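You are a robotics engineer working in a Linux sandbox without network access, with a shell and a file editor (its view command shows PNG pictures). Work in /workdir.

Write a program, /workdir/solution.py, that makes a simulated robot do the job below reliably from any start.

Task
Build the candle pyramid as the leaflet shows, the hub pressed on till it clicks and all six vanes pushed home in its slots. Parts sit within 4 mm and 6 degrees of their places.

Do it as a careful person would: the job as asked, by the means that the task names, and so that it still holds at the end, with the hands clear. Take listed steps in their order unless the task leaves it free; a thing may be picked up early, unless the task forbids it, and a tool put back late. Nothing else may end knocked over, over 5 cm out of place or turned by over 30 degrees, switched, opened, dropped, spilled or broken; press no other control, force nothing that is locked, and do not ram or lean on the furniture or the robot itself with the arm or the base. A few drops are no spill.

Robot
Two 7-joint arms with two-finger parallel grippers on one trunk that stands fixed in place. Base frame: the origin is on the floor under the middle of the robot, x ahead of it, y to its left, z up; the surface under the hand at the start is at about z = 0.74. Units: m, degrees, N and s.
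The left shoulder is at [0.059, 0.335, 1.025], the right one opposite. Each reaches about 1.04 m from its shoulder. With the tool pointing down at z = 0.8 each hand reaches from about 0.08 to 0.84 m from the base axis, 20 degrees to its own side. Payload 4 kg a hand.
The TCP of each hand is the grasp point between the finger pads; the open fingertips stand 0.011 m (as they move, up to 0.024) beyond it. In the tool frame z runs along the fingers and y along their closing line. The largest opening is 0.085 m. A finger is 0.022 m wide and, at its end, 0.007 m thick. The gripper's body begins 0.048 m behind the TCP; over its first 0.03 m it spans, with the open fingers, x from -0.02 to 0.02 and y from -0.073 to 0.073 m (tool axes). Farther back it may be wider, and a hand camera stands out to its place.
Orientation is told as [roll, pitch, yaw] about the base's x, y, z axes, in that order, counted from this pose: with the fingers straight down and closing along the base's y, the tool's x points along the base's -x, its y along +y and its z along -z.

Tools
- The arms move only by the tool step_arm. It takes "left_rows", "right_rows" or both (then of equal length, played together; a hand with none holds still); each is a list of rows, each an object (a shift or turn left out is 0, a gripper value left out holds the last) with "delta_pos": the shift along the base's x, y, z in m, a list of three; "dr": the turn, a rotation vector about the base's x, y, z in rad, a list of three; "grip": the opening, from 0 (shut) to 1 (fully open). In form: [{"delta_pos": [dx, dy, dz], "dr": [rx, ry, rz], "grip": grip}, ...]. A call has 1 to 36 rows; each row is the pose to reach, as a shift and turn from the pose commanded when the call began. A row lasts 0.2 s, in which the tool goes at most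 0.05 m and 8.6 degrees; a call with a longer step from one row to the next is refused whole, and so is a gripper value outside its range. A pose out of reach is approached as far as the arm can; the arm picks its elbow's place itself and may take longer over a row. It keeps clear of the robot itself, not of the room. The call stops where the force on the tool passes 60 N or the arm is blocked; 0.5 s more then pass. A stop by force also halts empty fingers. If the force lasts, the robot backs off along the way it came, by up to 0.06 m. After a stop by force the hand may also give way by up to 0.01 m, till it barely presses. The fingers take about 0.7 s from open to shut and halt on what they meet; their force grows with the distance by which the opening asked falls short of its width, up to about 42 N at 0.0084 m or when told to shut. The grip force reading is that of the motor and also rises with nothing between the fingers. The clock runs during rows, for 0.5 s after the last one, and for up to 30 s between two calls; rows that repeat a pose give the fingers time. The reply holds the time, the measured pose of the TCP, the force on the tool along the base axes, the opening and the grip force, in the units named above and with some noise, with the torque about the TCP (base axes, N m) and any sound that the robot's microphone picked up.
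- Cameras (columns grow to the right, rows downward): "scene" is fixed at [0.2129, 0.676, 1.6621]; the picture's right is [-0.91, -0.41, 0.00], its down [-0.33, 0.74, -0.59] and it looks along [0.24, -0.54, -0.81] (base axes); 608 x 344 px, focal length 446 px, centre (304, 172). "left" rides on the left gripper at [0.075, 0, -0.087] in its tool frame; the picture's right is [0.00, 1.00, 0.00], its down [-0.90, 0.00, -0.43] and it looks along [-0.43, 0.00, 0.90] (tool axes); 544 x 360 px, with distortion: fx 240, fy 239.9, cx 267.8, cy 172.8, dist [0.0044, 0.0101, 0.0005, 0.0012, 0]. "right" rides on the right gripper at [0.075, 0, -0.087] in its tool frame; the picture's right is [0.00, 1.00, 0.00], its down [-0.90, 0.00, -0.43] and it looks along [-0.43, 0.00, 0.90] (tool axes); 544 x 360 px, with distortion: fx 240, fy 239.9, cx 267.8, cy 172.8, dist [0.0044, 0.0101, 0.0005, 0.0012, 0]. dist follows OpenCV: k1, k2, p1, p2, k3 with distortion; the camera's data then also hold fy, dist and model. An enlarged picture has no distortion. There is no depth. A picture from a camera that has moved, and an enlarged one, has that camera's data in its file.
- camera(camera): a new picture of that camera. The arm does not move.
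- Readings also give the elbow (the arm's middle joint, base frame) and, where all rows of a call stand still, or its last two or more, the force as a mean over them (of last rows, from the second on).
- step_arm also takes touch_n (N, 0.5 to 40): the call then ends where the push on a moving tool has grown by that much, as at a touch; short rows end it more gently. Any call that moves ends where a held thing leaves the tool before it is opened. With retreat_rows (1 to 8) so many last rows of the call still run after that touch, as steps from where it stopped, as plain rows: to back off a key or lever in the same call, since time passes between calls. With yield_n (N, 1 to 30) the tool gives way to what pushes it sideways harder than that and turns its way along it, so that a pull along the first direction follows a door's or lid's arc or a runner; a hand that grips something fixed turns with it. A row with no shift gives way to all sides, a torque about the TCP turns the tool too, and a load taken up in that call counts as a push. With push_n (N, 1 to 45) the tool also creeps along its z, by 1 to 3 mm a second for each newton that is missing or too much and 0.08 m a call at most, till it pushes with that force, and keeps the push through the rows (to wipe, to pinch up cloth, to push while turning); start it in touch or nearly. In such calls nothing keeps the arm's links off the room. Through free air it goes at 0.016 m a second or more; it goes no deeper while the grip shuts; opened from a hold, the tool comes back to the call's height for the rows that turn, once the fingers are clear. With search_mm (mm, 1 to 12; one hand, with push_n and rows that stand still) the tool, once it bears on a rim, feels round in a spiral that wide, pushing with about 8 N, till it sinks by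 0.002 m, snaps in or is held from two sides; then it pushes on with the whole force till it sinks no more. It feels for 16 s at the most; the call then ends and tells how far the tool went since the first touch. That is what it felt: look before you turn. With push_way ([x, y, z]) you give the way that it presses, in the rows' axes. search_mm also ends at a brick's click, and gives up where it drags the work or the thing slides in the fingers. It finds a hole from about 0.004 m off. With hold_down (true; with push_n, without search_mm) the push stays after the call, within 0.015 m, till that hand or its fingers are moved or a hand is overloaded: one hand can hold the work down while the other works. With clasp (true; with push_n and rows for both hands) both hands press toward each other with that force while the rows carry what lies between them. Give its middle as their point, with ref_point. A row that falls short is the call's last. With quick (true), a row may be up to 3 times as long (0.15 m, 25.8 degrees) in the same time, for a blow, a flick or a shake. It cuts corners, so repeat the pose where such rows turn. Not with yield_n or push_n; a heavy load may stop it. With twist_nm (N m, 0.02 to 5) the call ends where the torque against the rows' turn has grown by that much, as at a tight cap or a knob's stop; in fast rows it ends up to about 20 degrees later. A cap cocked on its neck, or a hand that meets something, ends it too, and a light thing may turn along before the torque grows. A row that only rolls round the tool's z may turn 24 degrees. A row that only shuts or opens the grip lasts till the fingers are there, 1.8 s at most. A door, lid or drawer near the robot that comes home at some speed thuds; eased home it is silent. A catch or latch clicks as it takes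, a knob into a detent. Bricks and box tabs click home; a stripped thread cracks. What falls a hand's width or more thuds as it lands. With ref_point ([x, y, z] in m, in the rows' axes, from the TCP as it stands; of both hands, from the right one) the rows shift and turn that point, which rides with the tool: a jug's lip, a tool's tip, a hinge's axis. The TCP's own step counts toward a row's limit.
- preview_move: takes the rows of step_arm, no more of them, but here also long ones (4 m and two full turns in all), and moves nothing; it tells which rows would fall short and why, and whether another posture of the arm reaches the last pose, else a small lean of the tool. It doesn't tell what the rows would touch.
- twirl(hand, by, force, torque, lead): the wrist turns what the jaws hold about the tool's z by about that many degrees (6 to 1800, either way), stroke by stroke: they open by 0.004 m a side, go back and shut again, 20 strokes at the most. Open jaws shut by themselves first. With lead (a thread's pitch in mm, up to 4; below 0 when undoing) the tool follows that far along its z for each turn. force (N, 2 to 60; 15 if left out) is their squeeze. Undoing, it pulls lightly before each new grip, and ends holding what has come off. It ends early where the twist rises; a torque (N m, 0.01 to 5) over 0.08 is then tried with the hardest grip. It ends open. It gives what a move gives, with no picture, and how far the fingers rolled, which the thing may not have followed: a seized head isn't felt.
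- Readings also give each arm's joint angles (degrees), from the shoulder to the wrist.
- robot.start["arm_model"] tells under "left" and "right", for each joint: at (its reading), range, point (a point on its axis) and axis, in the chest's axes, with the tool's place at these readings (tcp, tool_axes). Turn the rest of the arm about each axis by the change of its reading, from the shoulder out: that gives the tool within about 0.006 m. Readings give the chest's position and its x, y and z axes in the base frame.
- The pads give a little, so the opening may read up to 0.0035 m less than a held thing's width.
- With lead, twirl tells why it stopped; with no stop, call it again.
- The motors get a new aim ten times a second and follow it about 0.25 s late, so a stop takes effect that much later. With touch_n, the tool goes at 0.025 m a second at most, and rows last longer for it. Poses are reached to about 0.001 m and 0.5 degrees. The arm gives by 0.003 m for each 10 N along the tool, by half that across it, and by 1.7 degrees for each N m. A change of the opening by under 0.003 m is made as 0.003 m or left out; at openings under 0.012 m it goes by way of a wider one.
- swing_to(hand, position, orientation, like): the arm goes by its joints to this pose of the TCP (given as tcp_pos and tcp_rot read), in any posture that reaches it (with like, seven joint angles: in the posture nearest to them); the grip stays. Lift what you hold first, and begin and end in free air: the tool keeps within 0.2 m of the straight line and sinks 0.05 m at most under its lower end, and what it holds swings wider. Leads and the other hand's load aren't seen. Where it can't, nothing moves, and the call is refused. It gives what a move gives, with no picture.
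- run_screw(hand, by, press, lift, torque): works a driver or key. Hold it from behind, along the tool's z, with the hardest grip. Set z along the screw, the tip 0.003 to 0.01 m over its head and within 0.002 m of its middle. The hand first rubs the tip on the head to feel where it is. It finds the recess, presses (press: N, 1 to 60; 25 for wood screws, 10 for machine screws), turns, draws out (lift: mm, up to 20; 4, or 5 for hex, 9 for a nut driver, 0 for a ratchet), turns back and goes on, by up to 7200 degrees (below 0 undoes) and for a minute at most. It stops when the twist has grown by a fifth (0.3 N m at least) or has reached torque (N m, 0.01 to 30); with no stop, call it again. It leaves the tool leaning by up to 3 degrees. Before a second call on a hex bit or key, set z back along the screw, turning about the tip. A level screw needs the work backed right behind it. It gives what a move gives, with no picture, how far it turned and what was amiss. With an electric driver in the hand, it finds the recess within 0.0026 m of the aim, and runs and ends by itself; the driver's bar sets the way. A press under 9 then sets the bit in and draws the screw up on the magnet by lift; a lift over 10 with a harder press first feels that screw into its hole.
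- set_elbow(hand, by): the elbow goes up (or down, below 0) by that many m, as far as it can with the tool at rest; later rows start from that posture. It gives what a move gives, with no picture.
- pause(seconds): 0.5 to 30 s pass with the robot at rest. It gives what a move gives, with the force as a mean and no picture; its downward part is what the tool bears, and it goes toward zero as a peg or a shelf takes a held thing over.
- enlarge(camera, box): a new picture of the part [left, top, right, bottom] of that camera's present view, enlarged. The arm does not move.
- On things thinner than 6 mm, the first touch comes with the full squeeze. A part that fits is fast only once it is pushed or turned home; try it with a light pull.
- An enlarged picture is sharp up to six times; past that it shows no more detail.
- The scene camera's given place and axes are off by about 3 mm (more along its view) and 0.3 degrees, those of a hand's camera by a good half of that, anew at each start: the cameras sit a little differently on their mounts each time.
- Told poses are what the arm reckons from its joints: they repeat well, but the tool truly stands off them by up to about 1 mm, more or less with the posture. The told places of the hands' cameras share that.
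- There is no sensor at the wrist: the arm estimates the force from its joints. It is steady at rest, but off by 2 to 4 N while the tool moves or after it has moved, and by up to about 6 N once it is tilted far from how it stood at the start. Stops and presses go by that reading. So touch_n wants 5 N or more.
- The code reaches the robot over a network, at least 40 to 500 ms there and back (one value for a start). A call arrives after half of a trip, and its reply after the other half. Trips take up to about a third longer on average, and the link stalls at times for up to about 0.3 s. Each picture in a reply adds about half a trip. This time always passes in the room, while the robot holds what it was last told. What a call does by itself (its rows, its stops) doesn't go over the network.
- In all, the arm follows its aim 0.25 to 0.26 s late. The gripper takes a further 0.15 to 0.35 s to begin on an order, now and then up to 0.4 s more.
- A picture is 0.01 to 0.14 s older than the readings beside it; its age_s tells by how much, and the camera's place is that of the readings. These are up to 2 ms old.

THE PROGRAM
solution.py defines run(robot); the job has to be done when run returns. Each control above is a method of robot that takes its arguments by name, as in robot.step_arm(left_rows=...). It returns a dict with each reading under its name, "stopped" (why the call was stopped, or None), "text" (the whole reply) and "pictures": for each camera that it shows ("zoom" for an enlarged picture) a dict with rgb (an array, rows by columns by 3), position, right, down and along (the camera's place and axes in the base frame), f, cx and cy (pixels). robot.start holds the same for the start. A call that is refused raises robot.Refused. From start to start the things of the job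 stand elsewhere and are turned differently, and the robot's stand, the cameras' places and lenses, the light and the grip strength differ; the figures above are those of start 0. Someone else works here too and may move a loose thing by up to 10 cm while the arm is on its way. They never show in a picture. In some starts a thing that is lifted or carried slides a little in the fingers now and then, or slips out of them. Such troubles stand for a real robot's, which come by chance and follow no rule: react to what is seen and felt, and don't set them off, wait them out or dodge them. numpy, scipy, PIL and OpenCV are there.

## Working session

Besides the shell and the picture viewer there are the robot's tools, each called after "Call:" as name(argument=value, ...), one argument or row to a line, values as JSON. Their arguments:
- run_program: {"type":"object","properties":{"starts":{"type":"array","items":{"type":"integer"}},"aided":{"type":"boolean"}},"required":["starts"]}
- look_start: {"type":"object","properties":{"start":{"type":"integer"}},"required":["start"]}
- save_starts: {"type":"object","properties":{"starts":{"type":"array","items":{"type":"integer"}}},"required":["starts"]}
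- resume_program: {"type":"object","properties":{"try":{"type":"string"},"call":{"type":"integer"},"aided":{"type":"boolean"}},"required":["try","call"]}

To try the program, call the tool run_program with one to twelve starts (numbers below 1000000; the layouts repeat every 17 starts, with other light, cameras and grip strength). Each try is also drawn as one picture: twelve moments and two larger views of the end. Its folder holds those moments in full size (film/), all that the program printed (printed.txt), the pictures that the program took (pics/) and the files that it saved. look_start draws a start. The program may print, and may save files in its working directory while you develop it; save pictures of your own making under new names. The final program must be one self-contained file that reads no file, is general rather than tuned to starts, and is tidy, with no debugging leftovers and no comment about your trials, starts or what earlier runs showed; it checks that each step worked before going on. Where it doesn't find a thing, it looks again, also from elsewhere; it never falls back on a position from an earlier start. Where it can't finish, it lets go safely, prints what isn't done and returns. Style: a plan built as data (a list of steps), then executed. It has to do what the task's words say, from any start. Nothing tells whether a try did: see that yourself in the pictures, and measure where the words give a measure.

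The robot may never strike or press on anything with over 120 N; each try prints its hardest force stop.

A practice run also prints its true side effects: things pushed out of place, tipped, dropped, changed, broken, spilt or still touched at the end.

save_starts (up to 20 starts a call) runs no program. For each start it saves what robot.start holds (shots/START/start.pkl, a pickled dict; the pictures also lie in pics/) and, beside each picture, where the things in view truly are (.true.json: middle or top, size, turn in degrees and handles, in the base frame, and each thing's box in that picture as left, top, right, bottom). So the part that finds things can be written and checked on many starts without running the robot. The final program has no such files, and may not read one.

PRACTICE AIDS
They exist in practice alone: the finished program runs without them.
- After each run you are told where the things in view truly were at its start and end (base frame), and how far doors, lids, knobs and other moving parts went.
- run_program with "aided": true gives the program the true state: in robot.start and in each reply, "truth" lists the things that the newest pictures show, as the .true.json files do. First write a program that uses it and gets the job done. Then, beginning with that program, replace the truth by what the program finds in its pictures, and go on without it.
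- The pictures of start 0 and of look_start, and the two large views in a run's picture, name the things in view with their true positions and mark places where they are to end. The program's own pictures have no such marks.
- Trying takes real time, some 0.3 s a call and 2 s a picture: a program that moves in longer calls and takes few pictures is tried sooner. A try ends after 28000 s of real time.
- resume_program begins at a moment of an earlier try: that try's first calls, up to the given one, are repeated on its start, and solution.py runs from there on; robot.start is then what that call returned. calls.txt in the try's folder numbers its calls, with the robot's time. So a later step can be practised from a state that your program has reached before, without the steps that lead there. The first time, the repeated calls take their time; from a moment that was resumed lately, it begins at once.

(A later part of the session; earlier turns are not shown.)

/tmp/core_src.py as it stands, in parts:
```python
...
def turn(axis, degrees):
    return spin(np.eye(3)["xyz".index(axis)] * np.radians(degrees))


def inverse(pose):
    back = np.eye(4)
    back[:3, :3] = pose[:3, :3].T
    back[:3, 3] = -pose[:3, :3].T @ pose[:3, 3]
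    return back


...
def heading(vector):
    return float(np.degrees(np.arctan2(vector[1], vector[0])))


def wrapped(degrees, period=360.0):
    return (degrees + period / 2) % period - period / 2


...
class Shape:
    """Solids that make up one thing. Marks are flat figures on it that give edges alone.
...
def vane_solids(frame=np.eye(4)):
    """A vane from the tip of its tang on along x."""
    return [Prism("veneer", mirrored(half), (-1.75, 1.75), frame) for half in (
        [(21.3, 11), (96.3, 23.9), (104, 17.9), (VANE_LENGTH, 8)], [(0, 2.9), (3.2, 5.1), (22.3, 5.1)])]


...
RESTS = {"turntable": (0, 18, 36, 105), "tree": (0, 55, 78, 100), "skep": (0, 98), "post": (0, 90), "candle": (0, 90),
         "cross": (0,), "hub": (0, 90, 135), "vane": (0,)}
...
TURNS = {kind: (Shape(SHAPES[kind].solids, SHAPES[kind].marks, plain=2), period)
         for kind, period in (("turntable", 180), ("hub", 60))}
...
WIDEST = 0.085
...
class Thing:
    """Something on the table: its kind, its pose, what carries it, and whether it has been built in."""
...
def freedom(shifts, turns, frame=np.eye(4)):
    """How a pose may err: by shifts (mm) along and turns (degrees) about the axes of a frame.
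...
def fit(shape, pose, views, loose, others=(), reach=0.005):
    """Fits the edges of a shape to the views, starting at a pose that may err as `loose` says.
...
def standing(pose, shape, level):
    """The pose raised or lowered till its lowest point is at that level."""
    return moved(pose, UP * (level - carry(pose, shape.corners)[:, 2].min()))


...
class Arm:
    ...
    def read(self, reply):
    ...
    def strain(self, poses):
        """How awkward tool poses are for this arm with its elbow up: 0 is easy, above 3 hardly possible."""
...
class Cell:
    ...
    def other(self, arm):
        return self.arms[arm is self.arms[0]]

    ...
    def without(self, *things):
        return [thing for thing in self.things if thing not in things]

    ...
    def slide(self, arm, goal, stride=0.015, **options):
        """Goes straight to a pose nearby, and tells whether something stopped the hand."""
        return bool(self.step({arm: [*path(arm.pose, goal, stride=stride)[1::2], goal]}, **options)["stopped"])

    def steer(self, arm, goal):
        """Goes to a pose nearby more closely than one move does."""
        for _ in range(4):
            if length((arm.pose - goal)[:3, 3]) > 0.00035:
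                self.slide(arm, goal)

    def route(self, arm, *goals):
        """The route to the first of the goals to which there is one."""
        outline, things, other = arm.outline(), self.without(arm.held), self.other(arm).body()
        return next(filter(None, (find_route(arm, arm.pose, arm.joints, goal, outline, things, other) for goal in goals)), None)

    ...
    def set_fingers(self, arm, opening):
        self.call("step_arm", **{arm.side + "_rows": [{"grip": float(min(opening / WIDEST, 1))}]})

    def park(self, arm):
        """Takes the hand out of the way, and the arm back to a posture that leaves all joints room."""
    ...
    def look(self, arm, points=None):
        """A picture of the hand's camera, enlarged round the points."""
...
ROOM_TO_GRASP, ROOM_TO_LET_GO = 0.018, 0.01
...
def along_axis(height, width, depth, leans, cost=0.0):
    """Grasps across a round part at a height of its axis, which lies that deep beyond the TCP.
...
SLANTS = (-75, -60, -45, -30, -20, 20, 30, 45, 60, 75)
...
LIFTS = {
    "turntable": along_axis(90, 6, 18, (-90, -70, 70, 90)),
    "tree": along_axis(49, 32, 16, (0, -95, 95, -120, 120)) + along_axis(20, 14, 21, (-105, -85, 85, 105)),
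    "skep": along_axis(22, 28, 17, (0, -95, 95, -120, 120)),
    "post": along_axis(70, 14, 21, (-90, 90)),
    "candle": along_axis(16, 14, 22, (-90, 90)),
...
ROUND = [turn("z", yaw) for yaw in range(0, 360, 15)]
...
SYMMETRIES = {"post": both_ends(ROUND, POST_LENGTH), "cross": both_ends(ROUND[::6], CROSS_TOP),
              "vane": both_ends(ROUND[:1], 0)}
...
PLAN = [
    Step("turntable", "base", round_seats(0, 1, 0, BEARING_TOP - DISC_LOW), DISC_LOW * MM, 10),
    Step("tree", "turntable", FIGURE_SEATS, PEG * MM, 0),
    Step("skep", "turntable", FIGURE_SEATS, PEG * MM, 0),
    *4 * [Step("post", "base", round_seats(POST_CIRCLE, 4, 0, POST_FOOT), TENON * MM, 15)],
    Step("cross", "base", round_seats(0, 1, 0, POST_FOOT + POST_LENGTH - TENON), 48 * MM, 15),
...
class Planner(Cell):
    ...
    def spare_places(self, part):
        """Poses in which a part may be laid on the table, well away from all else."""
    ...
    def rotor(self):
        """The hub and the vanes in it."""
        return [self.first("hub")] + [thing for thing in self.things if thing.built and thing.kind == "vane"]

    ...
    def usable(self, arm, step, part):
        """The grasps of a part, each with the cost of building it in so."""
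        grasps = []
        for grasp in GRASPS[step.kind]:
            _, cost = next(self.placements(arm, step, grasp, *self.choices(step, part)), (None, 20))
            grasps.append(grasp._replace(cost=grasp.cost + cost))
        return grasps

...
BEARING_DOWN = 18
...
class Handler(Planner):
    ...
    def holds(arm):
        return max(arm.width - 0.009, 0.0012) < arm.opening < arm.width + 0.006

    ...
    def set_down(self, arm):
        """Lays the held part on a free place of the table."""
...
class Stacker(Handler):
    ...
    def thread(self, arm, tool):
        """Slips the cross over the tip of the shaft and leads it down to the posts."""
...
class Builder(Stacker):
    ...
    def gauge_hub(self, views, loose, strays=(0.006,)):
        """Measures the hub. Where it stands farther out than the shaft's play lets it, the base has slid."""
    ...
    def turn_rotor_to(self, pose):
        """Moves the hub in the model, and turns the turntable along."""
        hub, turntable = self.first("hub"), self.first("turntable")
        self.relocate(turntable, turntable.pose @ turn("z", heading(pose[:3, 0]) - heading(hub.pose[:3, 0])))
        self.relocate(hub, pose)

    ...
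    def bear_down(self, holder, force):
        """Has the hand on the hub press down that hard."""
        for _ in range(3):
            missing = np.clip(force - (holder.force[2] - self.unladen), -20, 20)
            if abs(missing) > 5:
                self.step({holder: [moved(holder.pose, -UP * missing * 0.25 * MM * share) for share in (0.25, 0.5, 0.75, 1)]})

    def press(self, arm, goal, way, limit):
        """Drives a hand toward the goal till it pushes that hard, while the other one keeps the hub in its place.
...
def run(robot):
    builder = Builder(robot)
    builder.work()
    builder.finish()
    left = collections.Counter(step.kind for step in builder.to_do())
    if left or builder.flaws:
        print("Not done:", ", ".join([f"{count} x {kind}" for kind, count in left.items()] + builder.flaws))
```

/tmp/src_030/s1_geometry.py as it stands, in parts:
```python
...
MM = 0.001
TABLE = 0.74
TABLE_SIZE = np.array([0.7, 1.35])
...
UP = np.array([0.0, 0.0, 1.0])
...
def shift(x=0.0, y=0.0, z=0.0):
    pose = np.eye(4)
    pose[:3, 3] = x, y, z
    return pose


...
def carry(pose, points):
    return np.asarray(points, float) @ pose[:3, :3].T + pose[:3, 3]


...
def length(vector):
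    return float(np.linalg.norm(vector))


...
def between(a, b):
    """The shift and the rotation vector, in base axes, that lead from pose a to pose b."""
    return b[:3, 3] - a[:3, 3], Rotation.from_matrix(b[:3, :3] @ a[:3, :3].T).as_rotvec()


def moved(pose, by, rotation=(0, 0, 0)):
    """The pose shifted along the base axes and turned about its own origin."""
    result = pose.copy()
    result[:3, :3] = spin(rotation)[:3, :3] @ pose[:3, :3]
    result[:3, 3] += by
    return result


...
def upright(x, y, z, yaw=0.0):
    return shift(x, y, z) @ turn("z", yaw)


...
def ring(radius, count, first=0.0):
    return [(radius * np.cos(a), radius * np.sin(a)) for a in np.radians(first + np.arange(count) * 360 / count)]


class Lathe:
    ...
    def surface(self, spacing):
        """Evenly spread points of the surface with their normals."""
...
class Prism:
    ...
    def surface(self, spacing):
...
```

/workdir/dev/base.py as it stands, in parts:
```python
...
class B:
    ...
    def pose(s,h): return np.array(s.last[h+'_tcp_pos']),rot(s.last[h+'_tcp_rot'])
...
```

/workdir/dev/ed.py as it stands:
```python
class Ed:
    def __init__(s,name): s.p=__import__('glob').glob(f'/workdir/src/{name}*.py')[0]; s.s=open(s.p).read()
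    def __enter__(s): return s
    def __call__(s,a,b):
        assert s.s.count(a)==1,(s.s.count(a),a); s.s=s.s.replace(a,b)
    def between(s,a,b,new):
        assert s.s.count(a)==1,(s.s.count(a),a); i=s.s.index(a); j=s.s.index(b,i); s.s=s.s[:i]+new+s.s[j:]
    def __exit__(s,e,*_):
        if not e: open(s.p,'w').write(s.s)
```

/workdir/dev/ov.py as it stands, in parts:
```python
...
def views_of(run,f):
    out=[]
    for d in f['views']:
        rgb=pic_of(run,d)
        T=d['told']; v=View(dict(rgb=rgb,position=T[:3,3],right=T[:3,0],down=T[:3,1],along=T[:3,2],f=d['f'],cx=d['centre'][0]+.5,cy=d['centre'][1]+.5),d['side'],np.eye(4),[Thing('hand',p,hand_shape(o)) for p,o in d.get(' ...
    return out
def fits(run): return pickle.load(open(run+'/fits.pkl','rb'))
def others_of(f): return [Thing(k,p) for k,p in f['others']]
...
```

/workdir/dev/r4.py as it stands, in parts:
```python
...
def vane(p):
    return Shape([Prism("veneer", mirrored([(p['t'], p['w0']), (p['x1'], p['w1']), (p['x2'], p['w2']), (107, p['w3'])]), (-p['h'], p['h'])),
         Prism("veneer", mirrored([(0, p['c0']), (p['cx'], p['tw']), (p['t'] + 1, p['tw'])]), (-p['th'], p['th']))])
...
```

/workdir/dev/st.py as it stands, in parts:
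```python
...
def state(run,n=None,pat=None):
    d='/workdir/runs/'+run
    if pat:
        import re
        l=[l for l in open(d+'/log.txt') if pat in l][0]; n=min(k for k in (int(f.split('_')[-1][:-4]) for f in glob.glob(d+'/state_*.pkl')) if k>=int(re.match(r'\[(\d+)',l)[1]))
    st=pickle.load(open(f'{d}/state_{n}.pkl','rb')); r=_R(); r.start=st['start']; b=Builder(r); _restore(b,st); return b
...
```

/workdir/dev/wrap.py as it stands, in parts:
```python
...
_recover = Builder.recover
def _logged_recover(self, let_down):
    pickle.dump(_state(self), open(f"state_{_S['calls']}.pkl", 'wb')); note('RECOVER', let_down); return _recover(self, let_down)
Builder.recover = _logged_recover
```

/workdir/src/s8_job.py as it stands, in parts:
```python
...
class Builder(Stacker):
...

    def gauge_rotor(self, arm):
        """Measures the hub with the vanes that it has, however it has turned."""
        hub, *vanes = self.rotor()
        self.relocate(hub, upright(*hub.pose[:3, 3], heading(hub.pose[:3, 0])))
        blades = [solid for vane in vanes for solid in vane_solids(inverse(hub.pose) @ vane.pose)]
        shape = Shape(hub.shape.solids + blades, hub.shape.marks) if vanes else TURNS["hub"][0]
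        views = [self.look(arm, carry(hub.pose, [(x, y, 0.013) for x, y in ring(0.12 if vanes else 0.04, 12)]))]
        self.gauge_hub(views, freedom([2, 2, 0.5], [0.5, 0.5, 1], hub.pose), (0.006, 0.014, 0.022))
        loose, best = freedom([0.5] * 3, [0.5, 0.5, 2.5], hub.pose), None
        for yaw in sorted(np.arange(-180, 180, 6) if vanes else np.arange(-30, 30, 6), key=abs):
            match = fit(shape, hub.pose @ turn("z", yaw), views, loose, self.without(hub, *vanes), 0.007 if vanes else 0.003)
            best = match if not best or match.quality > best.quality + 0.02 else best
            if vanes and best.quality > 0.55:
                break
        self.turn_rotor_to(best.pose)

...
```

```bash
cd /workdir/dev; cat ov.py | head -60; cat st.py
```

```text
"""ov.py RUN [calls or kinds...]: overlays of logged fits -> pics/m.png"""
from lib import *
from PIL import Image
_ix={}
def pic_of(run,d):
    if run not in _ix:
        F=sorted(glob.glob(run+'/pics/*_zoom.json'),key=lambda f:int(os.path.basename(f).split('_')[0])); J=[json.load(open(f)) for f in F]
        _ix[run]=F,np.array([[*(np.array(j['position'])*1e4),j['f'],j['cx'],j['cy']] for j in J])
    F,A=_ix[run]; k=np.abs(A-[*(d['told'][:3,3]*1e4),d['f'],*(d['centre']+.5)]).sum(1).argmin()
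    return np.array(Image.open(F[k][:-4]+'png').convert('RGB'))
def views_of(run,f):
    out=[]
    for d in f['views']:
        rgb=pic_of(run,d)
        T=d['told']; v=View(dict(rgb=rgb,position=T[:3,3],right=T[:3,0],down=T[:3,1],along=T[:3,2],f=d['f'],cx=d['centre'][0]+.5,cy=d['centre'][1]+.5),d['side'],np.eye(4),[Thing('hand',p,hand_shape(o)) for p,o in d.get('hands') or [(d['tool'],d['opening'])]]); v.camera=d['camera']; v.n=d['n']; out.append(v)
    return out
def fits(run): return pickle.load(open(run+'/fits.pkl','rb'))
def others_of(f): return [Thing(k,p) for k,p in f['others']]
if __name__=='__main__':
    run='/workdir/runs/'+sys.argv[1]; ims=[]; cols=3
    for f in fits(run):
        if (str(f['call']) in sys.argv[2:] or f['kind'] in sys.argv[2:]) and len(f['views'])<=4:
            for v in views_of(run,f):
                im=draw(v,[(SHAPES[f['kind']],f['pose'])],others_of(f)); cv2.putText(im,f"{v.n} {f['kind']} {f['q']:.2f}",(4,16),0,0.55,(255,255,255),2); ims.append(im)
    save(ims[:16],'/workdir/pics/m.png',3 if len(ims)<10 else 4)
def zooms(run):
    """the enlarged pictures of a run, in the order taken, with the log's call numbers"""
    import re
    F=sorted(glob.glob(run+'/pics/*_zoom.png'),key=lambda f:int(os.path.basename(f).split('_')[0]))
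    calls=[int(l.split()[0].rstrip(':.')) for l in open(run+'/calls.txt') if 'enlarge' in l]
    return dict(zip(calls,F))
"""helpers: load a saved state into a Builder without a robot; top view drawing"""
import sys,glob,os,pickle
_src=''.join(open(f).read() for f in sorted(glob.glob('/workdir/src/s*.py')))+"\nRESUME=None\nSTOP_AT=None\nSKIP=True\n"+open('/workdir/dev/wrap.py').read()
open('/tmp/st_src.py','w').write(_src); exec(compile(_src,'/tmp/st_src.py','exec'))
from meas import save
VERB=[0]
def note(*a):
    if VERB[0]: print(*a)
class _R:
    class Refused(Exception): pass
def state(run,n=None,pat=None):
    d='/workdir/runs/'+run
    if pat:
        import re
        l=[l for l in open(d+'/log.txt') if pat in l][0]; n=min(k for k in (int(f.split('_')[-1][:-4]) for f in glob.glob(d+'/state_*.pkl')) if k>=int(re.match(r'\[(\d+)',l)[1]))
    st=pickle.load(open(f'{d}/state_{n}.pkl','rb')); r=_R(); r.start=st['start']; b=Builder(r); _restore(b,st); return b
PAL=dict(wood=(120,80,50),brass=(200,170,60),beech=(220,180,120),fir=(30,110,70),steel=(200,200,210),leaf=(70,170,40),bark=(80,40,20),straw=(230,200,90),wax=(250,210,60),red=(200,40,40),maple=(240,210,170),veneer=(250,240,210),paper=(250,250,250))
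def top(b,spheres=None,box=(0.15,0.95,-0.72,0.72),res=0.002,label=''):
    im=np.full((int((box[1]-box[0])/res),int((box[3]-box[2])/res),3),(125,145,105),np.uint8)
    px=lambda p:np.c_[(box[3]-p[:,1])/res,(box[1]-p[:,0])/res]
    S=[(carry(t.pose,s.corners),s.colour) for t in b.things for s in t.shape.solids]
    for c,col in sorted(S,key=lambda x:x[0][:,2].max()): cv2.fillConvexPoly(im,cv2.convexHull(np.rint(px(c)).astype(np.int32)),PAL.get(col,(0,0,0)))
    if spheres is not None:
        for s in spheres: cv2.circle(im,tuple(np.rint(px(s[None])[0]).astype(int)),int(s[3]/res),(0,0,255),1)
    cv2.putText(im,label,(4,16),0,0.55,(0,0,0),2); return im
```

```bash
cd /workdir/dev; cat > gr.py <<'EOF'
"""gr.py RUN...: the six turns of the rotor in each logged gauge_rotor view"""
from st import *
import json
from PIL import Image
src=open('/workdir/dev/ov.py').read().split("if __name__")[0].replace('from lib import *','')
exec(src)
import multiprocessing as mp
def one(run):
    out=[]
    d='/workdir/runs/'+run
    ns=sorted(int(f.split('_')[-1][:-4]) for f in glob.glob(d+'/state_*.pkl'))
    for f in fits(d):
        if not f['tag'].startswith('gauge_rotor'): continue
        b=state(run,max(n for n in ns if n<=f['call']))
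        hub,*vanes=b.rotor()
        if not 0<len(vanes)<6: continue
        blades=[s for v in vanes for s in vane_solids(inverse(hub.pose)@v.pose)]
        shape=Shape(hub.shape.solids+blades,hub.shape.marks)
        views=views_of(d,f); loose=freedom([0.5]*3,[0.5,0.5,2.5],f['pose'])
        d0=wrapped(heading(f['pose'][:3,0])-heading(hub.pose[:3,0]))
        base=f['pose']@turn('z',-60*round(d0/60))
        R=[fit(shape,base@turn('z',y),views,loose,others_of(f),0.007) for y in (0,60,-60,120,-120,180)]
        out.append(f"{run[-2:]} {f['call']} v{len(vanes)} d{d0:.0f} "+' '.join('%.2f/%d'%(m.quality,m.count) for m in R)+' | '+' '.join('%d'%((m.quality-.25)*m.count) for m in R))
    return out
if __name__=='__main__':
    for o in mp.Pool(4).map(one,sys.argv[1:]): print('\n'.join(o))
EOF
python3 gr.py 031_start42 031_start45 031_start46 031_start47 031_start48 031_start49 031_start50 031_start51
```

```text
multiprocessing.pool.RemoteTraceback: 
"""
Traceback (most recent call last):
  File "/workdir/dev/gr.py", line 22, in one
    R=[fit(shape,base@turn('z',y),views,loose,others_of(f),0.007) for y in (0,60,-60,120,-120,180)]
       ~~~^^^^^^^^^^^^^^^^^^^^^^^^^^^^^^^^^^^^^^^^^^^^^^^^^^^^^^^
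  File "/tmp/st_src.py", line 2317, in g
    elif name == 'fit': _keep(name, _kind(a[0]), a[1], m, a[2], a[4] if len(a) > 4 else ())
                        ~~~~~^^^^^^^^^^^^^^^^^^^^^^^^^^^^^^^^^^^^^^^^^^^^^^^^^^^^^^^^^^^^^^
  File "/tmp/st_src.py", line 2304, in _keep
    by, ro = between(start, m.pose); c = SHAPES[kind].middle
                                         ~~~~~~^^^^^^
KeyError: '?'
"""

The above exception was the direct cause of the following exception:

Traceback (most recent call last):
  File "/workdir/dev/gr.py", line 26, in <module>
    for o in mp.Pool(4).map(one,sys.argv[1:]): print('\n'.join(o))
             ~~~~~~~~~~~~~~^^^^^^^^^^^^^^^^^^
KeyError: '?'
```

```bash
cd /workdir/dev; sed -i 's/^def one(run):/_depth[0]=1\ndef one(run):/' gr.py; python3 gr.py 031_start42 031_start45 031_start46 031_start47 031_start48 031_start49 031_start50 031_start51 | cut -c1-130
```

```text
Traceback (most recent call last):
  File "/workdir/dev/gr.py", line 8, in <module>
    _depth[0]=1
    ^^^^^^
NameError: name '_depth' is not defined
```

```bash
cd /workdir/dev; sed -i 's/^_depth\[0\]=1/import st; st._depth[0]=1/' gr.py; python3 gr.py 031_start42 031_start45 031_start46 031_start47 031_start48 031_start49 031_start50 031_start51 | cut -c1-130
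```

```text
42 548 v1 d-0 0.66/236 0.55/198 0.49/257 0.57/181 0.54/237 0.47/254 | 96 58 60 57 68 55
42 630 v2 d60 0.53/267 0.59/188 0.43/344 0.43/234 0.38/338 0.38/323 | 73 64 62 40 43 41
42 655 v2 d-1 0.60/185 0.43/250 0.59/254 0.37/331 0.44/342 0.38/342 | 65 46 85 38 66 44
42 680 v2 d-2 0.58/178 0.45/247 0.56/246 0.40/326 0.45/336 0.38/340 | 59 48 75 47 65 42
42 705 v2 d-2 0.60/178 0.43/243 0.57/249 0.38/330 0.45/345 0.39/339 | 61 44 79 43 70 46
45 554 v1 d0 0.75/271 0.64/198 0.55/269 0.72/176 0.57/267 0.54/270 | 135 78 80 82 84 78
45 635 v2 d0 0.64/288 0.65/209 0.52/357 0.47/279 0.42/373 0.40/374 | 111 83 96 62 63 56
45 747 v3 d1 0.59/393 0.47/407 0.50/450 0.43/432 0.45/477 0.34/492 | 135 88 110 75 94 42
45 868 v4 d1 0.59/454 0.50/437 0.58/427 0.40/462 0.49/487 0.44/537 | 156 111 138 71 115 103
45 993 v5 d0 0.57/551 0.48/522 0.49/553 0.51/575 0.54/524 0.52/598 | 178 119 132 148 149 158
45 1058 v5 d72 0.57/566 0.58/599 0.56/594 0.61/564 0.63/569 0.64/564 | 180 197 183 201 218 218
45 1068 v5 d35 0.55/508 0.60/490 0.63/498 0.59/553 0.63/489 0.61/548 | 150 169 189 190 184 197
46 447 v1 d-0 0.75/244 0.65/168 0.53/246 0.68/154 0.55/240 0.55/244 | 122 67 68 66 72 72
46 519 v2 d-0 0.77/337 0.59/289 0.64/339 0.49/231 0.42/346 0.46/263 | 176 98 133 55 60 56
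46 595 v3 d-0 0.72/441 0.67/367 0.63/442 0.54/288 0.55/354 0.42/287 | 206 154 169 84 105 49
46 691 v4 d1 0.65/550 0.64/493 0.57/496 0.52/447 0.49/450 0.48/455 | 221 190 156 122 109 103
46 786 v5 d1 0.57/593 0.52/613 0.51/569 0.56/568 0.49/573 0.53/600 | 189 163 149 173 135 166
46 880 v5 d-73 0.56/550 0.55/556 0.57/558 0.58/576 0.52/603 0.51/550 | 172 164 178 189 160 141
46 890 v5 d-30 0.61/571 0.59/595 0.63/593 0.64/577 0.57/575 0.57/566 | 204 200 225 227 186 182
47 455 v1 d0 0.74/247 0.62/174 0.51/246 0.68/153 0.53/242 0.55/242 | 121 63 64 66 68 72
48 454 v1 d0 0.73/270 0.61/192 0.50/269 0.66/171 0.54/266 0.49/271 | 129 69 66 69 76 65
48 536 v2 d-0 0.68/301 0.61/208 0.52/378 0.44/263 0.39/377 0.40/355 | 130 75 102 51 52 52
48 620 v3 d-0 0.66/313 0.51/312 0.51/404 0.41/382 0.44/476 0.30/478 | 127 81 106 59 91 23
48 700 v4 d1 0.58/416 0.47/420 0.55/425 0.37/480 0.45/502 0.40/557 | 135 94 127 57 99 83
48 798 v5 d0 0.60/552 0.48/549 0.60/524 0.51/524 0.53/602 0.51/574 | 194 127 181 136 166 150
49 465 v1 d1 0.70/249 0.58/177 0.44/258 0.61/158 0.49/245 0.48/250 | 112 58 47 56 58 56
49 549 v2 d-0 0.65/268 0.57/188 0.51/359 0.44/249 0.36/354 0.38/338 | 108 60 92 46 39 42
49 631 v3 d0 0.65/291 0.49/292 0.49/378 0.40/362 0.42/455 0.30/457 | 115 69 90 53 78 22
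49 713 v4 d1 0.58/386 0.46/386 0.52/393 0.36/475 0.43/491 0.40/565 | 127 80 105 51 86 87
49 800 v5 d-0 0.52/525 0.47/516 0.42/538 0.44/576 0.46/516 0.44/593 | 140 115 93 109 110 114
49 870 v5 d59 0.59/593 0.59/589 0.59/530 0.63/530 0.58/552 0.59/537 | 199 200 178 200 184 181
49 880 v5 d40 0.57/599 0.58/563 0.57/565 0.61/557 0.56/585 0.59/563 | 192 185 179 200 180 194
50 437 v1 d-0 0.70/236 0.59/167 0.46/255 0.60/159 0.48/254 0.49/234 | 105 56 54 54 58 55
50 533 v2 d0 0.75/338 0.59/261 0.60/350 0.51/183 0.35/352 0.44/249 | 170 88 122 48 36 46
50 622 v3 d0 0.70/450 0.67/365 0.59/452 0.55/286 0.51/344 0.41/284 | 203 152 152 87 90 45
50 705 v4 d0 0.62/561 0.64/479 0.65/465 0.59/372 0.58/372 0.50/379 | 205 186 187 127 121 93
50 786 v5 d1 0.60/541 0.56/563 0.56/492 0.60/489 0.56/498 0.56/503 | 192 175 153 169 152 157
50 873 v5 d-122 0.57/568 0.53/589 0.59/588 0.56/572 0.53/570 0.55/570 | 182 166 202 176 156 170
50 883 v5 d-23 0.64/491 0.58/506 0.60/559 0.60/500 0.59/529 0.64/490 | 192 168 195 172 180 190
51 576 v1 d0 0.73/237 0.60/199 0.50/257 0.58/190 0.55/240 0.54/255 | 114 70 64 61 73 73
51 645 v2 d0 0.68/277 0.62/198 0.56/345 0.46/249 0.38/352 0.39/345 | 119 73 106 51 44 48
51 721 v3 d0 0.70/318 0.56/313 0.59/373 0.41/372 0.46/450 0.33/437 | 142 95 126 58 92 34
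51 804 v4 d1 0.59/463 0.53/441 0.51/479 0.44/491 0.47/514 0.46/543 | 158 122 126 92 112 113
51 874 v5 d1 0.63/481 0.56/494 0.51/484 0.57/575 0.57/493 0.55/605 | 184 154 127 181 156 181
51 953 v5 d63 0.66/595 0.73/521 0.65/601 0.69/492 0.65/506 0.65/502 | 241 248 238 215 200 201
51 963 v5 d68 0.69/588 0.74/510 0.69/580 0.72/499 0.68/493 0.67/484 | 259 249 256 234 212 205
```

```bash
cd /workdir/dev; python3 - <<'EOF'
s=open('gr.py').read()
s=s.replace("shape=Shape(hub.shape.solids+blades,hub.shape.marks)","shape=Shape(blades)")
i=s.index("        R=[fit("); j=s.index("    return out\nif __name__")
s=s[:i]+'''        t0=time.process_time(); oth=others_of(f)+[Thing('hub',base)]
        R=sorted(((m.quality-.25)*m.count,wrapped(heading(m.pose[:3,0])-heading(base[:3,0])),m.quality,m.count) for m in [fit(shape,base@turn('z',y),views,loose,oth,0.007) for y in range(0,360,6)])[::-1]
        top=[]
        for r in R:
            if all(abs(wrapped(r[1]-t[1]))>4 for t in top): top.append(r)
        out.append(f"{run[-2:]} {f['call']} v{len(vanes)} d{d0:.0f} "+' | '.join('%d @%.0f %.2f/%d'%r for r in top[:3])+' %.0fs'%(time.process_time()-t0))
'''+s[j:]
s=s.replace("if not 0<len(vanes)<6: continue","if not 0<len(vanes)<6 or (len(vanes)==5 and abs(wrapped(heading(f['pose'][:3,0])-heading(hub.pose[:3,0])))>15): continue").replace("import json","import json,time")
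open('gr.py','w').write(s)
EOF
python3 gr.py 031_start42 031_start45 031_start46 031_start48 031_start49 031_start50 | cut -c1-130
```

```text
42 548 v1 d-0 38 @-0 0.69/87 | 0 @27 0.25/36 | 0 @33 0.25/34 1s
42 630 v2 d60 22 @0 0.44/123 | 7 @60 0.38/58 | -1 @-59 0.24/188 5s
42 655 v2 d-1 21 @-62 0.45/109 | 4 @-2 0.35/52 | 0 @-122 0.25/180 4s
42 680 v2 d-2 17 @-61 0.42/103 | 2 @-1 0.31/48 | 0 @-121 0.25/181 4s
42 705 v2 d-2 18 @-60 0.42/106 | 1 @-1 0.29/49 | -1 @-120 0.24/181 5s
45 554 v1 d0 42 @-0 0.67/100 | 0 @49 0.23/41 | -1 @156 0.24/84 2s
45 635 v2 d0 41 @-0 0.55/135 | 25 @-60 0.38/196 | 9 @60 0.39/66 5s
45 747 v3 d1 51 @-0 0.48/220 | 33 @-60 0.38/259 | 9 @-120 0.28/301 7s
45 868 v4 d1 71 @-0 0.50/282 | 56 @-60 0.46/263 | 37 @-120 0.36/333 8s
45 993 v5 d0 95 @-0 0.50/378 | 80 @180 0.43/437 | 72 @-120 0.45/362 9s
46 447 v1 d-0 41 @0 0.71/90 | 2 @45 0.31/36 | 2 @50 0.32/30 1s
46 519 v2 d-0 96 @0 0.79/178 | 57 @-60 0.56/185 | 29 @60 0.46/140 5s
46 595 v3 d-0 130 @-0 0.70/290 | 81 @-60 0.53/292 | 80 @60 0.62/220 7s
46 691 v4 d1 138 @0 0.60/392 | 106 @60 0.57/330 | 80 @-60 0.49/336 8s
46 786 v5 d1 119 @-0 0.53/420 | 96 @120 0.49/395 | 95 @180 0.48/420 9s
48 454 v1 d0 45 @-0 0.70/100 | -1 @54 0.22/43 | -1 @59 0.21/42 2s
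48 536 v2 d-0 52 @-0 0.65/133 | 31 @-60 0.40/208 | 8 @60 0.38/63 5s
48 620 v3 d-0 62 @-0 0.64/161 | 39 @-60 0.41/243 | 17 @-120 0.31/309 7s
48 700 v4 d1 70 @-0 0.53/253 | 56 @-60 0.48/250 | 37 @-120 0.36/344 8s
48 798 v5 d0 120 @-0 0.56/385 | 111 @-60 0.55/366 | 98 @-120 0.47/444 9s
49 465 v1 d1 39 @-0 0.69/90 | 2 @43 0.31/38 | 0 @32 0.25/46 2s
49 549 v2 d-0 41 @-0 0.61/117 | 22 @-60 0.37/194 | 4 @60 0.34/51 5s
49 631 v3 d0 55 @-0 0.64/142 | 34 @-60 0.40/227 | 15 @-120 0.30/303 7s
49 713 v4 d1 65 @-0 0.53/231 | 47 @-60 0.44/245 | 30 @60 0.38/238 8s
49 800 v5 d-0 90 @0 0.50/358 | 68 @180 0.41/424 | 65 @120 0.41/408 9s
50 437 v1 d-0 39 @0 0.69/90 | 0 @53 0.26/33 | -1 @34 0.22/38 2s
50 533 v2 d0 100 @-0 0.79/188 | 55 @-60 0.52/205 | 30 @60 0.51/117 5s
50 622 v3 d0 138 @-0 0.72/296 | 87 @-60 0.54/297 | 84 @60 0.64/217 7s
50 705 v4 d0 143 @0 0.61/400 | 126 @-60 0.66/309 | 118 @60 0.62/324 8s
50 786 v5 d1 136 @-0 0.59/399 | 122 @60 0.54/419 | 113 @120 0.58/348 8s
```

```bash
cd /workdir; grep -E "GRASP|TROUBLE|STEP (skep|tree)|RECOVER|identify" runs/031_start45/log.txt | head -24 | cut -c1-200; sed -n '/def strain/,/^    def /p' src/s5_arms.py
```

```text
[43 103s c10] identify turntable q 0.75 n 671 views [40, 43] moved [-0.3   0.21 -0.16] [-0.08  0.04 14.56] -> [656.73 429.44 754.84] tilt 0.1@73 yaw -107.4
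[43 103s c10] GRASP left turntable [656.73 429.44 754.84] tilt 0.1@73 yaw -107.4 lean 0 vs axis 0 cost 0.2 room 18
[67 152s c11] ===== STEP tree
[77 180s c15] identify tree q 0.72 n 288 views [75, 77] moved [ 1.76  4.34 -0.21] [ 23.07 -10.71   8.81] -> [607.04  97.89 745.58] tilt 77.1@170 yaw -121.8
[77 180s c19] GRASP left tree [607.04  97.89 745.58] tilt 77.1@170 yaw -121.8 lean 14 vs axis 75 cost 3.5 room 18
[97 221s c20] ===== STEP skep
[110 257s c23] identify skep q 0.75 n 654 views [108, 110] moved [-0.11  0.45 -1.08] [ 32.38 -33.13   6.42] -> [317.55 376.55 756.72] tilt 98.0@131 yaw -60.1
[110 257s c29] GRASP left skep [317.55 376.55 756.72] tilt 98.0@131 yaw -60.1 lean 22 vs axis 120 cost 2.7 room 18
[123 295s c31] TROUBLE the skep has to be grasped anew | in hand_over < carry_out < work < run < run < <module> < _run_c
[123 295s c31] RECOVER False
[125 300s c31] ===== STEP skep
[134 324s c34] identify skep q 0.81 n 796 views [132, 134] moved [ 0.83  0.52 -1.03] [69.58 -0.38 -8.09] -> [780.37 292.67 756.34] tilt 98.1@-1 yaw 89.6
[134 324s c36] GRASP left skep [780.37 292.67 756.34] tilt 98.1@-1 yaw 89.6 lean 22 vs axis 120 cost 2.7 room 18
[146 351s c37] TROUBLE the skep has to be grasped anew | in hand_over < carry_out < work < run < run < <module> < _run_c
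[146 351s c37] RECOVER False
[149 360s c37] ===== STEP skep
[161 394s c40] identify skep q 0.58 n 648 views [158, 161] moved [ 1.56 -0.39 -0.87] [-3.66 -3.72 -4.69] -> [692.38 298.51 756.6 ] tilt 97.9@-37 yaw 51.6
[161 394s c45] GRASP left skep [692.38 298.51 756.6 ] tilt 97.9@-37 yaw 51.6 lean 7 vs axis 95 cost 2.1 room 18
[174 428s c45] TROUBLE the skep has to be grasped anew | in hand_over < carry_out < work < run < run < <module> < _run_c
[174 428s c45] RECOVER False
[176 433s c45] ===== STEP skep
[188 471s c49] identify skep q 0.79 n 718 views [185, 188] moved [ 0.1   0.01 -1.05] [1.94 0.74 2.98] -> [727.28 280.31 756.67] tilt 98.2@99 yaw -116.1
[188 471s c50] GRASP left skep [727.28 280.31 756.67] tilt 98.2@99 yaw -116.1 lean 39 vs axis 60 cost 3.5 room 18
[207 512s c51] GRASP left post [493.45 419.57 756.09] tilt 0.0@110 yaw -98.3 lean 0 vs axis 0 cost 0.8 room 18
    def strain(self, poses):
        """How awkward tool poses are for this arm with its elbow up: 0 is easy, above 3 hardly possible."""
        shoulder, elbow, wrist = self.points[[1, 3, 5]]
        upper, fore, along = length(elbow - shoulder), length(wrist - elbow), poses[:, :3, 2]
        wrists = poses[:, :3, 3] - along * length(self.tool[:3, 3] - wrist)
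        out, reach = unit(wrists - shoulder), np.linalg.norm(wrists - shoulder, axis=1, keepdims=True)
        cosine = np.clip((upper ** 2 + reach ** 2 - fore ** 2) / (2 * upper * reach), -1, 1)
        elbows = shoulder + upper * (cosine * out + np.sqrt(1 - cosine ** 2) * unit(UP - out * out[:, 2:]))
        forearm = unit(wrists - elbows)
        bend = np.degrees(np.arccos(np.clip(np.sum(forearm * along, axis=1), -1, 1)))
        roll = np.degrees(np.arctan2(np.sum(forearm * poses[:, :3, 1], axis=1), np.sum(forearm * poses[:, :3, 0], axis=1)))
        return (np.maximum((reach[:, 0] - 0.5) / 0.2, (0.5 - reach[:, 0]) / 0.22) ** 6
                + np.maximum((bend - 65) / 42, (65 - bend) / 54) ** 6 + np.exp(-((180 - np.abs(roll)) / 20) ** 2) * 3
                + (np.maximum(0.1 - self.sign * wrists[:, 1], 0) / 0.3) ** 2 + 0.5 * (1 + along[:, 2]))


class Route:
    """A path that an arm can follow, in shorter rows where it is tight, the joint angles at its end, and its cost."""

    def __init__(self, poses, gap, joints, cost):
```

```bash
cd /workdir; cp -r src /tmp/src_031; cd dev; python3 - <<'EOF'
from ed import Ed
with Ed('s8') as r:
    r.between('''        blades = [solid for vane in vanes''','''    def turn_rotor_to''','''        blades = Shape([solid for vane in vanes for solid in vane_solids(inverse(hub.pose) @ vane.pose)] or hub.shape.solids)
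        views = [self.look(arm, carry(hub.pose, [(x, y, 0.013) for x, y in ring(0.12 if vanes else 0.04, 12)]))]
        self.gauge_hub(views, freedom([2, 2, 0.5], [0.5, 0.5, 1], hub.pose), (0.006, 0.014, 0.022))
        shape, telling, reach = (blades, vanes, 0.007) if vanes else (TURNS["hub"][0], [hub], 0.003)
        loose, span = freedom([0.5] * 3, [0.5, 0.5, 2.5], hub.pose), 180 if 0 < len(vanes) < 6 else 30
        fits = {yaw: fit(shape, hub.pose @ turn("z", yaw), views, loose, self.without(*telling), reach) for yaw in range(-span, span, 6)}
        yaw = max(fits, key=lambda yaw: max(fits[yaw].quality - 0.25, 0.01) * fits[yaw].count * (1 - min(abs(yaw), 60) / 400))
        self.turn_rotor_to(fits[yaw].pose)

''')
    r('''        blades = Shape([solid for vane in vanes for solid in vane_solids(inverse(hub.pose) @ vane.pose)] or hub.shape.solids)
''','''        blades = [solid for vane in vanes for solid in vane_solids(inverse(hub.pose) @ vane.pose)]
''')
    r('(blades, vanes, 0.007)','(Shape(blades), vanes, 0.007)')
    # lost part
    r('''        arm.held, arm.grip, arm.width, part.host = part, inverse(grasp.pose), grasp.width, None
''','''        arm.held, arm.grip, arm.width, part.host, part.origin = part, inverse(grasp.pose), grasp.width, None, part.pose
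''')
    r.between('''    def recover(self, let_down):''','''    def carry_out''','''    def give_up_on(self, part):
        """A part that slipped out close to where it was picked up is looked for there first; else it is struck from the model."""
        if length((part.pose - part.origin)[:3, 3]) < 0.06:
            part.pose, part.sure = part.origin, False
        else:
            self.things.remove(part)

    def recover(self, laid_down):
        """Takes note of a lost part, lays down a held one of the given kinds, and takes both hands out of the way."""
        for arm in self.arms:
            if arm.held:
                self.set_fingers(arm, 0)
                if not self.holds(arm) or self.other(arm).held:
                    part, arm.held = arm.held, None
                    if self.other(arm).held is not part:
                        self.give_up_on(part)
        for arm in sorted(self.arms, key=lambda arm: bool(arm.held)):
            if arm.held and arm.held.kind in laid_down:
                self.set_down(arm)
            elif not arm.held and arm.opening < WIDEST - 0.02:
                self.set_fingers(arm, arm.opening + ROOM_TO_LET_GO)
            self.park(arm)

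''')
    r('self.recover(let_down=self.failures % 4 == 0)','self.recover(set(RESTS) - {"vane"} if self.failures % 4 == 0 else ())')
    r('self.recover(let_down=True)','self.recover(RESTS)')
    r('PATIENCE = 7','PATIENCE = 10')
    # guarded steer
    r('''        if step.kind != "cross":
            self.steer(arm, moved(tool, UP * (step.depth + 0.004)))
        elif not self.thread(arm, tool):
            return False
''','''        if not (self.thread(arm, tool) if step.kind == "cross" else self.steer(arm, moved(tool, UP * (step.depth + 0.004)), touch_n=10)):
            return False
''')
    r('missing * 0.25 * MM','missing * 0.45 * MM')
    # vane push
    r('max(length(side) - 4, 0)','max(length(side) - 2.5, 0)')
    r('''        self.bear_down(holder, BEARING_DOWN)

    def find_slot''','''        self.bear_down(holder, BEARING_DOWN)
        return push

    def find_slot''')
    r('''        The pushing hand yields to a hard force from the side.
''','''        The pushing hand yields to a force from the side. Returns the push that was reached.
''')
    r('''            self.press(arm, moved(arm.pose, -vane.pose[:3, 0] * (left + 0.022)), -vane.pose[:3, 0], force)
''','''            push = self.press(arm, moved(arm.pose, -vane.pose[:3, 0] * (left + 0.022)), -vane.pose[:3, 0], force)
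''')
    r('''            if left < 0.0015:
                break
''','''            if push > 0.8 * force and left < (0.0015 if attempt else 0.0008):
                break
''')
    r('''        arm = min(holds, key=lambda arm: holds[arm][0])
        self.park(self.other(arm))
''','''        arm = min(holds, key=lambda arm: holds[arm][0])
        self.park(self.other(arm))
        self.park(arm)
''')
with Ed('s3') as r:
    r('self.built, self.sure = False, True','self.built, self.sure, self.origin = False, True, pose')
with Ed('s6') as r:
    r.between('''    def steer(self''','''    def route(self''','''    def steer(self, arm, goal, **options):
        """Goes to a pose nearby more closely than one move does, and tells whether nothing stopped the hand."""
        return not any(length((arm.pose - goal)[:3, 3]) > 0.00035 and self.slide(arm, goal, **options) for _ in range(4))

''')
with Ed('s7') as r:
    r('''    "skep": along_axis(22, 28, 14, SLANTS) + along_axis(22, 28, 18, SLANTS, 0.7),
''','''    "skep": along_axis(18, 29, 14, SLANTS) + along_axis(17, 29, 18, SLANTS, 0.5) + along_axis(22, 28, 18, SLANTS, 1.5),
''')
    r('(77, 72, 81, 66, 60, 50)','(81, 77, 72, 66, 60, 50)')
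    r.between('''    def spare_places''','''    def free_seats''','''    def spare_places(self, part):
        """Poses in which a part may be laid on the table: away from all else, and where it is easy to grasp anew."""
        spots = self.room.corner + self.rng.uniform(0.08, TABLE_SIZE - 0.08, (1000, 2))
        others = np.concatenate([carry(thing.pose, thing.shape.surface(0.02)[0]) for thing in self.without(part)])
        room = cdist(spots, others[:, :2]).min(axis=1) - part.shape.reach
        step, turns, places = next(step for step in PLAN if step.kind == part.kind), SYMMETRIES.get(part.kind, ROUND), []
        lifts = [grasp._replace(cost=8) for grasp in LIFTS.get(part.kind, [])]
        grasps = [(arm, grasp) for arm in self.arms for grasp in self.usable(arm, step, part) + lifts]
        for tilt in RESTS[part.kind]:
            rest = standing(turn("y", tilt) @ shift(*-part.shape.middle), part.shape, TABLE)
            poses, costs = np.array([upright(x, y, 0, self.rng.uniform(0, 360)) @ rest for x, y in spots]), np.inf
            for (arm, grasp), own in itertools.product(grasps, turns):
                if (rest @ own @ grasp.pose)[2, 2] < -0.7:
                    costs = np.minimum(costs, arm.strain(poses @ own @ grasp.pose) + grasp.cost)
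            places += list(poses[np.argsort(np.minimum(costs, 30) - 25 * room.clip(None, 0.16) + 100 * (room < 0.04))[:15]])
        rolls = [turn("x", roll) for roll in range(0, 360, 15)] if part.kind == "vane" else turns
        return [standing(pose @ roll, part.shape, TABLE) for pose in places for roll in rolls]

''')
EOF
sed -i "s/def _logged_recover(self, let_down):/def _logged_recover(self, let_down):/; s/note('RECOVER', let_down)/note('RECOVER', bool(let_down))/" wrap.py; grep -n "def upright" -A4 ../src/s1_geometry.py; sed -n 1,200p fake.py | head -90
```

```text
105:def upright(x, y, z, yaw=0.0):
106-    return shift(x, y, z) @ turn("z", yaw)
107-
108-
109-FINGERS_DOWN = turn("y", 180)
"""offline planner test (vision is stubbed): fake.py SEED.. (random layouts; s<SEED> adds strays) or STATE.pkl"""
import sys,glob,os,pickle
os.environ['OMP_NUM_THREADS']=os.environ['OPENBLAS_NUM_THREADS']='1'
src=''.join(open(f).read() for f in sorted(glob.glob('/workdir/src/s*.py')))+"\nRESUME=None\nSTOP_AT=None\nSKIP=True\n"+open('/workdir/dev/wrap.py').read()
exec(compile(src,'/tmp/fake_src.py','exec')); open('/tmp/fake_src.py','w').write(src)
class Fake:
    class Refused(Exception): pass
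    def __init__(s,st):
        s.start=st['start']; s.r=dict(st['reading']); s.arms={h:Arm(s.start,h) for h in('left','right')}; s.t=0; s.b=None
        for a in s.arms.values(): a.read(s.r)
    def reply(s,stop=None):
        for h,a in s.arms.items():
            s.r[h+'_tcp_pos']=a.pose[:3,3].round(4).tolist(); s.r[h+'_tcp_rot']=Rotation.from_matrix((a.pose@FINGERS_DOWN)[:3,:3]).as_euler('xyz',degrees=True).round(2).tolist()
            s.r[h+'_joint angles']=np.degrees(a.joints).tolist(); s.r[h+'_gripper_width']=a.opening
        return dict(s.r,stopped=stop,text='',time=s.t,heard='snap')
    def step_arm(s,touch_n=None,**k):
        stop=None
        for h,a in s.arms.items():
            rows=k.get(h+'_rows')
            if not rows: continue
            assert len(rows)<=36,len(rows)
            P=[moved(a.pose,np.array(r.get('delta_pos',[0,0,0.])),r.get('dr',[0,0,0])) for r in rows]
            for p,q in zip([a.pose]+P,P):
                by,ro=between(p,q); assert length(by)<=0.05 and length(ro)<=np.radians(8.6),(by,ro)
            s.t+=0.2*len(rows)+0.7
            if 'grip' in rows[0]:
                g=rows[0]['grip']; m=s.b.arms[h=='right']; a.opening=g*WIDEST if g else m.width if m.held else s.b.closing
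            fine=[x for p,q in zip([a.pose]+P,P) for x in (blend(p,q,.5),q)]
            a.limits=a.limits+[-.06,.06]; f=a.follow(a.joints,fine); a.limits=a.limits-[-.06,.06]
            if f is None: stop='cannot follow'; note('TROUBLE (fake) cannot follow',h,'in',' < '.join(x.name for x in traceback.extract_stack()[-5::-1])[:70])
            else:
                a.joints,a.pose=f[0],P[-1]
                o=s.arms['left' if h=='right' else 'right']
                if len(k)==1 or touch_n:
                    g=between_bodies(placed(np.array(fine),hand_spheres(a.opening)),o.body()).min()
                    if g<0.001: note('TROUBLE (fake) hands %.0f mm'%(g*1000),'in',' < '.join(x.name for x in traceback.extract_stack()[-5::-1])[:70])
        return s.reply(stop)
    def swing_to(s,hand,position,orientation,like):
        a=s.arms[hand]; a.joints=np.radians(like); a.pose=a.posture(a.joints)[0]; s.t+=2; return s.reply()
def blend(p,q,t): by,ro=between(p,q); return moved(p,by*t,ro*t)
class V: n=0
def fake_look(self,arm,points=None):
    v=V(); v.camera=arm.pose@arm.mount; _S['views']+=1; return v
Cell.look=fake_look
def fit(shape,pose,*a,**k): return Match(pose,0.9,200,np.eye(6))
def fit_turned(kind,pose,*a,**k): return Match(pose,0.9,200,np.eye(6))
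def identify(kind,guesses,*a,**k): return Match(guesses[0],0.9,200,np.eye(6))
def search(*a,**k): return []
Cell.locate=lambda self,thing,views: setattr(thing,'sure',True)
_g=Builder.grasp
def _grasp2(self,arm,part,grasp):
    self.closing=grasp.width; r=_g(self,arm,part,grasp); self.closing=0.018; return r
Builder.grasp=_grasp2
def lying(kind,rng,box,things):
    for _ in range(300):
        pose=turn('y',rng.choice(RESTS[kind]))@turn('z',rng.uniform(0,360))
        pose=turn('z',rng.uniform(0,360))@(turn('x',rng.choice([0,180])) if kind=='vane' else pose)
        pose=standing(moved(pose,np.r_[rng.uniform(*box),1]-carry(pose,SHAPES[kind].middle)),SHAPES[kind],TABLE+0.0005)
        sph=load_spheres(SHAPES[kind],pose); sph[:,2]+=0.002
        if gaps(sph[None],things)[0]>0.0002: return pose
def layout(seed,strays,real=False):
    rng=np.random.default_rng(seed); U=rng.uniform
    if real: T=[Thing(k,p) for kk in FURNITURE for k,p,h in pickle.load(open(f'/workdir/dev/lay/lay{seed%100}.pkl','rb')) if k==kk]
    while not real:
        T=[Thing('leaflet',upright(U(.65,.75),U(-.13,.09),TABLE,U(-8,8))),Thing('post tray',upright(U(.38,.52),U(.22,.38),TABLE,U(-105,-78))),
           Thing('vane tray',upright(U(.45,.6),U(-.45,-.27),TABLE,U(-115,-70))),Thing('base',upright(U(.36,.56),U(-.12,.07),TABLE,U(0,360)))]
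        def sp(t): s=load_spheres(t.shape,t.pose); s[:,2]=s[:,2].clip(TABLE+0.009); return s
        ok=all(cdist(sp(a)[:,:2],sp(b)[:,:2]).min()>0.02 for a,b in itertools.combinations(T,2)) and all(sp(t)[:,0].min()>0.22 for t in T)
        if ok: break
    for tray in T[1:3]: T+=[Thing(k,tray.pose@p,host=tray) for k,p in KEPT[tray.kind]]
    for k,box in (('turntable',([.4,.3],[.7,.55])),('tree',([.25,0],[.7,.55])),('skep',([.25,0],[.7,.55])),('hub',([.25,-.3],[.62,.05]))):
        while True:
            p=lying(k,rng,box,T)
            if k!='turntable' or p[2,2]>0.7: break
        T.append(Thing(k,p))
    for k in strays:
        t=next(t for t in T if t.kind==k); T.remove(t); T.append(Thing(k,lying(k,rng,([.25,-.5],[.7,.5]),T)))
    return T
def trial(name):
    base=sorted(glob.glob('/workdir/runs/020_start2/state_*.pkl'),key=lambda f:int(f.split('_')[-1][:-4]))[0]
    st=pickle.load(open(os.path.join('/workdir',name) if name.endswith('pkl') else base,'rb'))
    d='/workdir/runs/fake_start'+''.join(c for c in name if c.isalnum())[-7:]; os.makedirs(d,exist_ok=True); os.chdir(d)
    for f in glob.glob('*'): os.remove(f)
    _S.update(start=st['start'],last=st['reading'],calls=0,views=0); f=Fake(st); b=Builder(f); f.b=b; b.closing=0.018; _restore(b,st); t0=time.time()
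    if not name.endswith('pkl'):
        seed=int(name.lstrip('sL')); b.things=layout(seed,[['post','candle','vane','cross'][seed%4]] if name[0]=='s' else [],'L' in name)
        for t in b.things: t.sure=t.kind not in ('hub','turntable','tree','skep')
    try: b.work(); b.finish()
    except Exception: return name+' CRASH '+traceback.format_exc()[-500:]
    L=open('log.txt').read().splitlines(); step=''; tr=collections.Counter()
```

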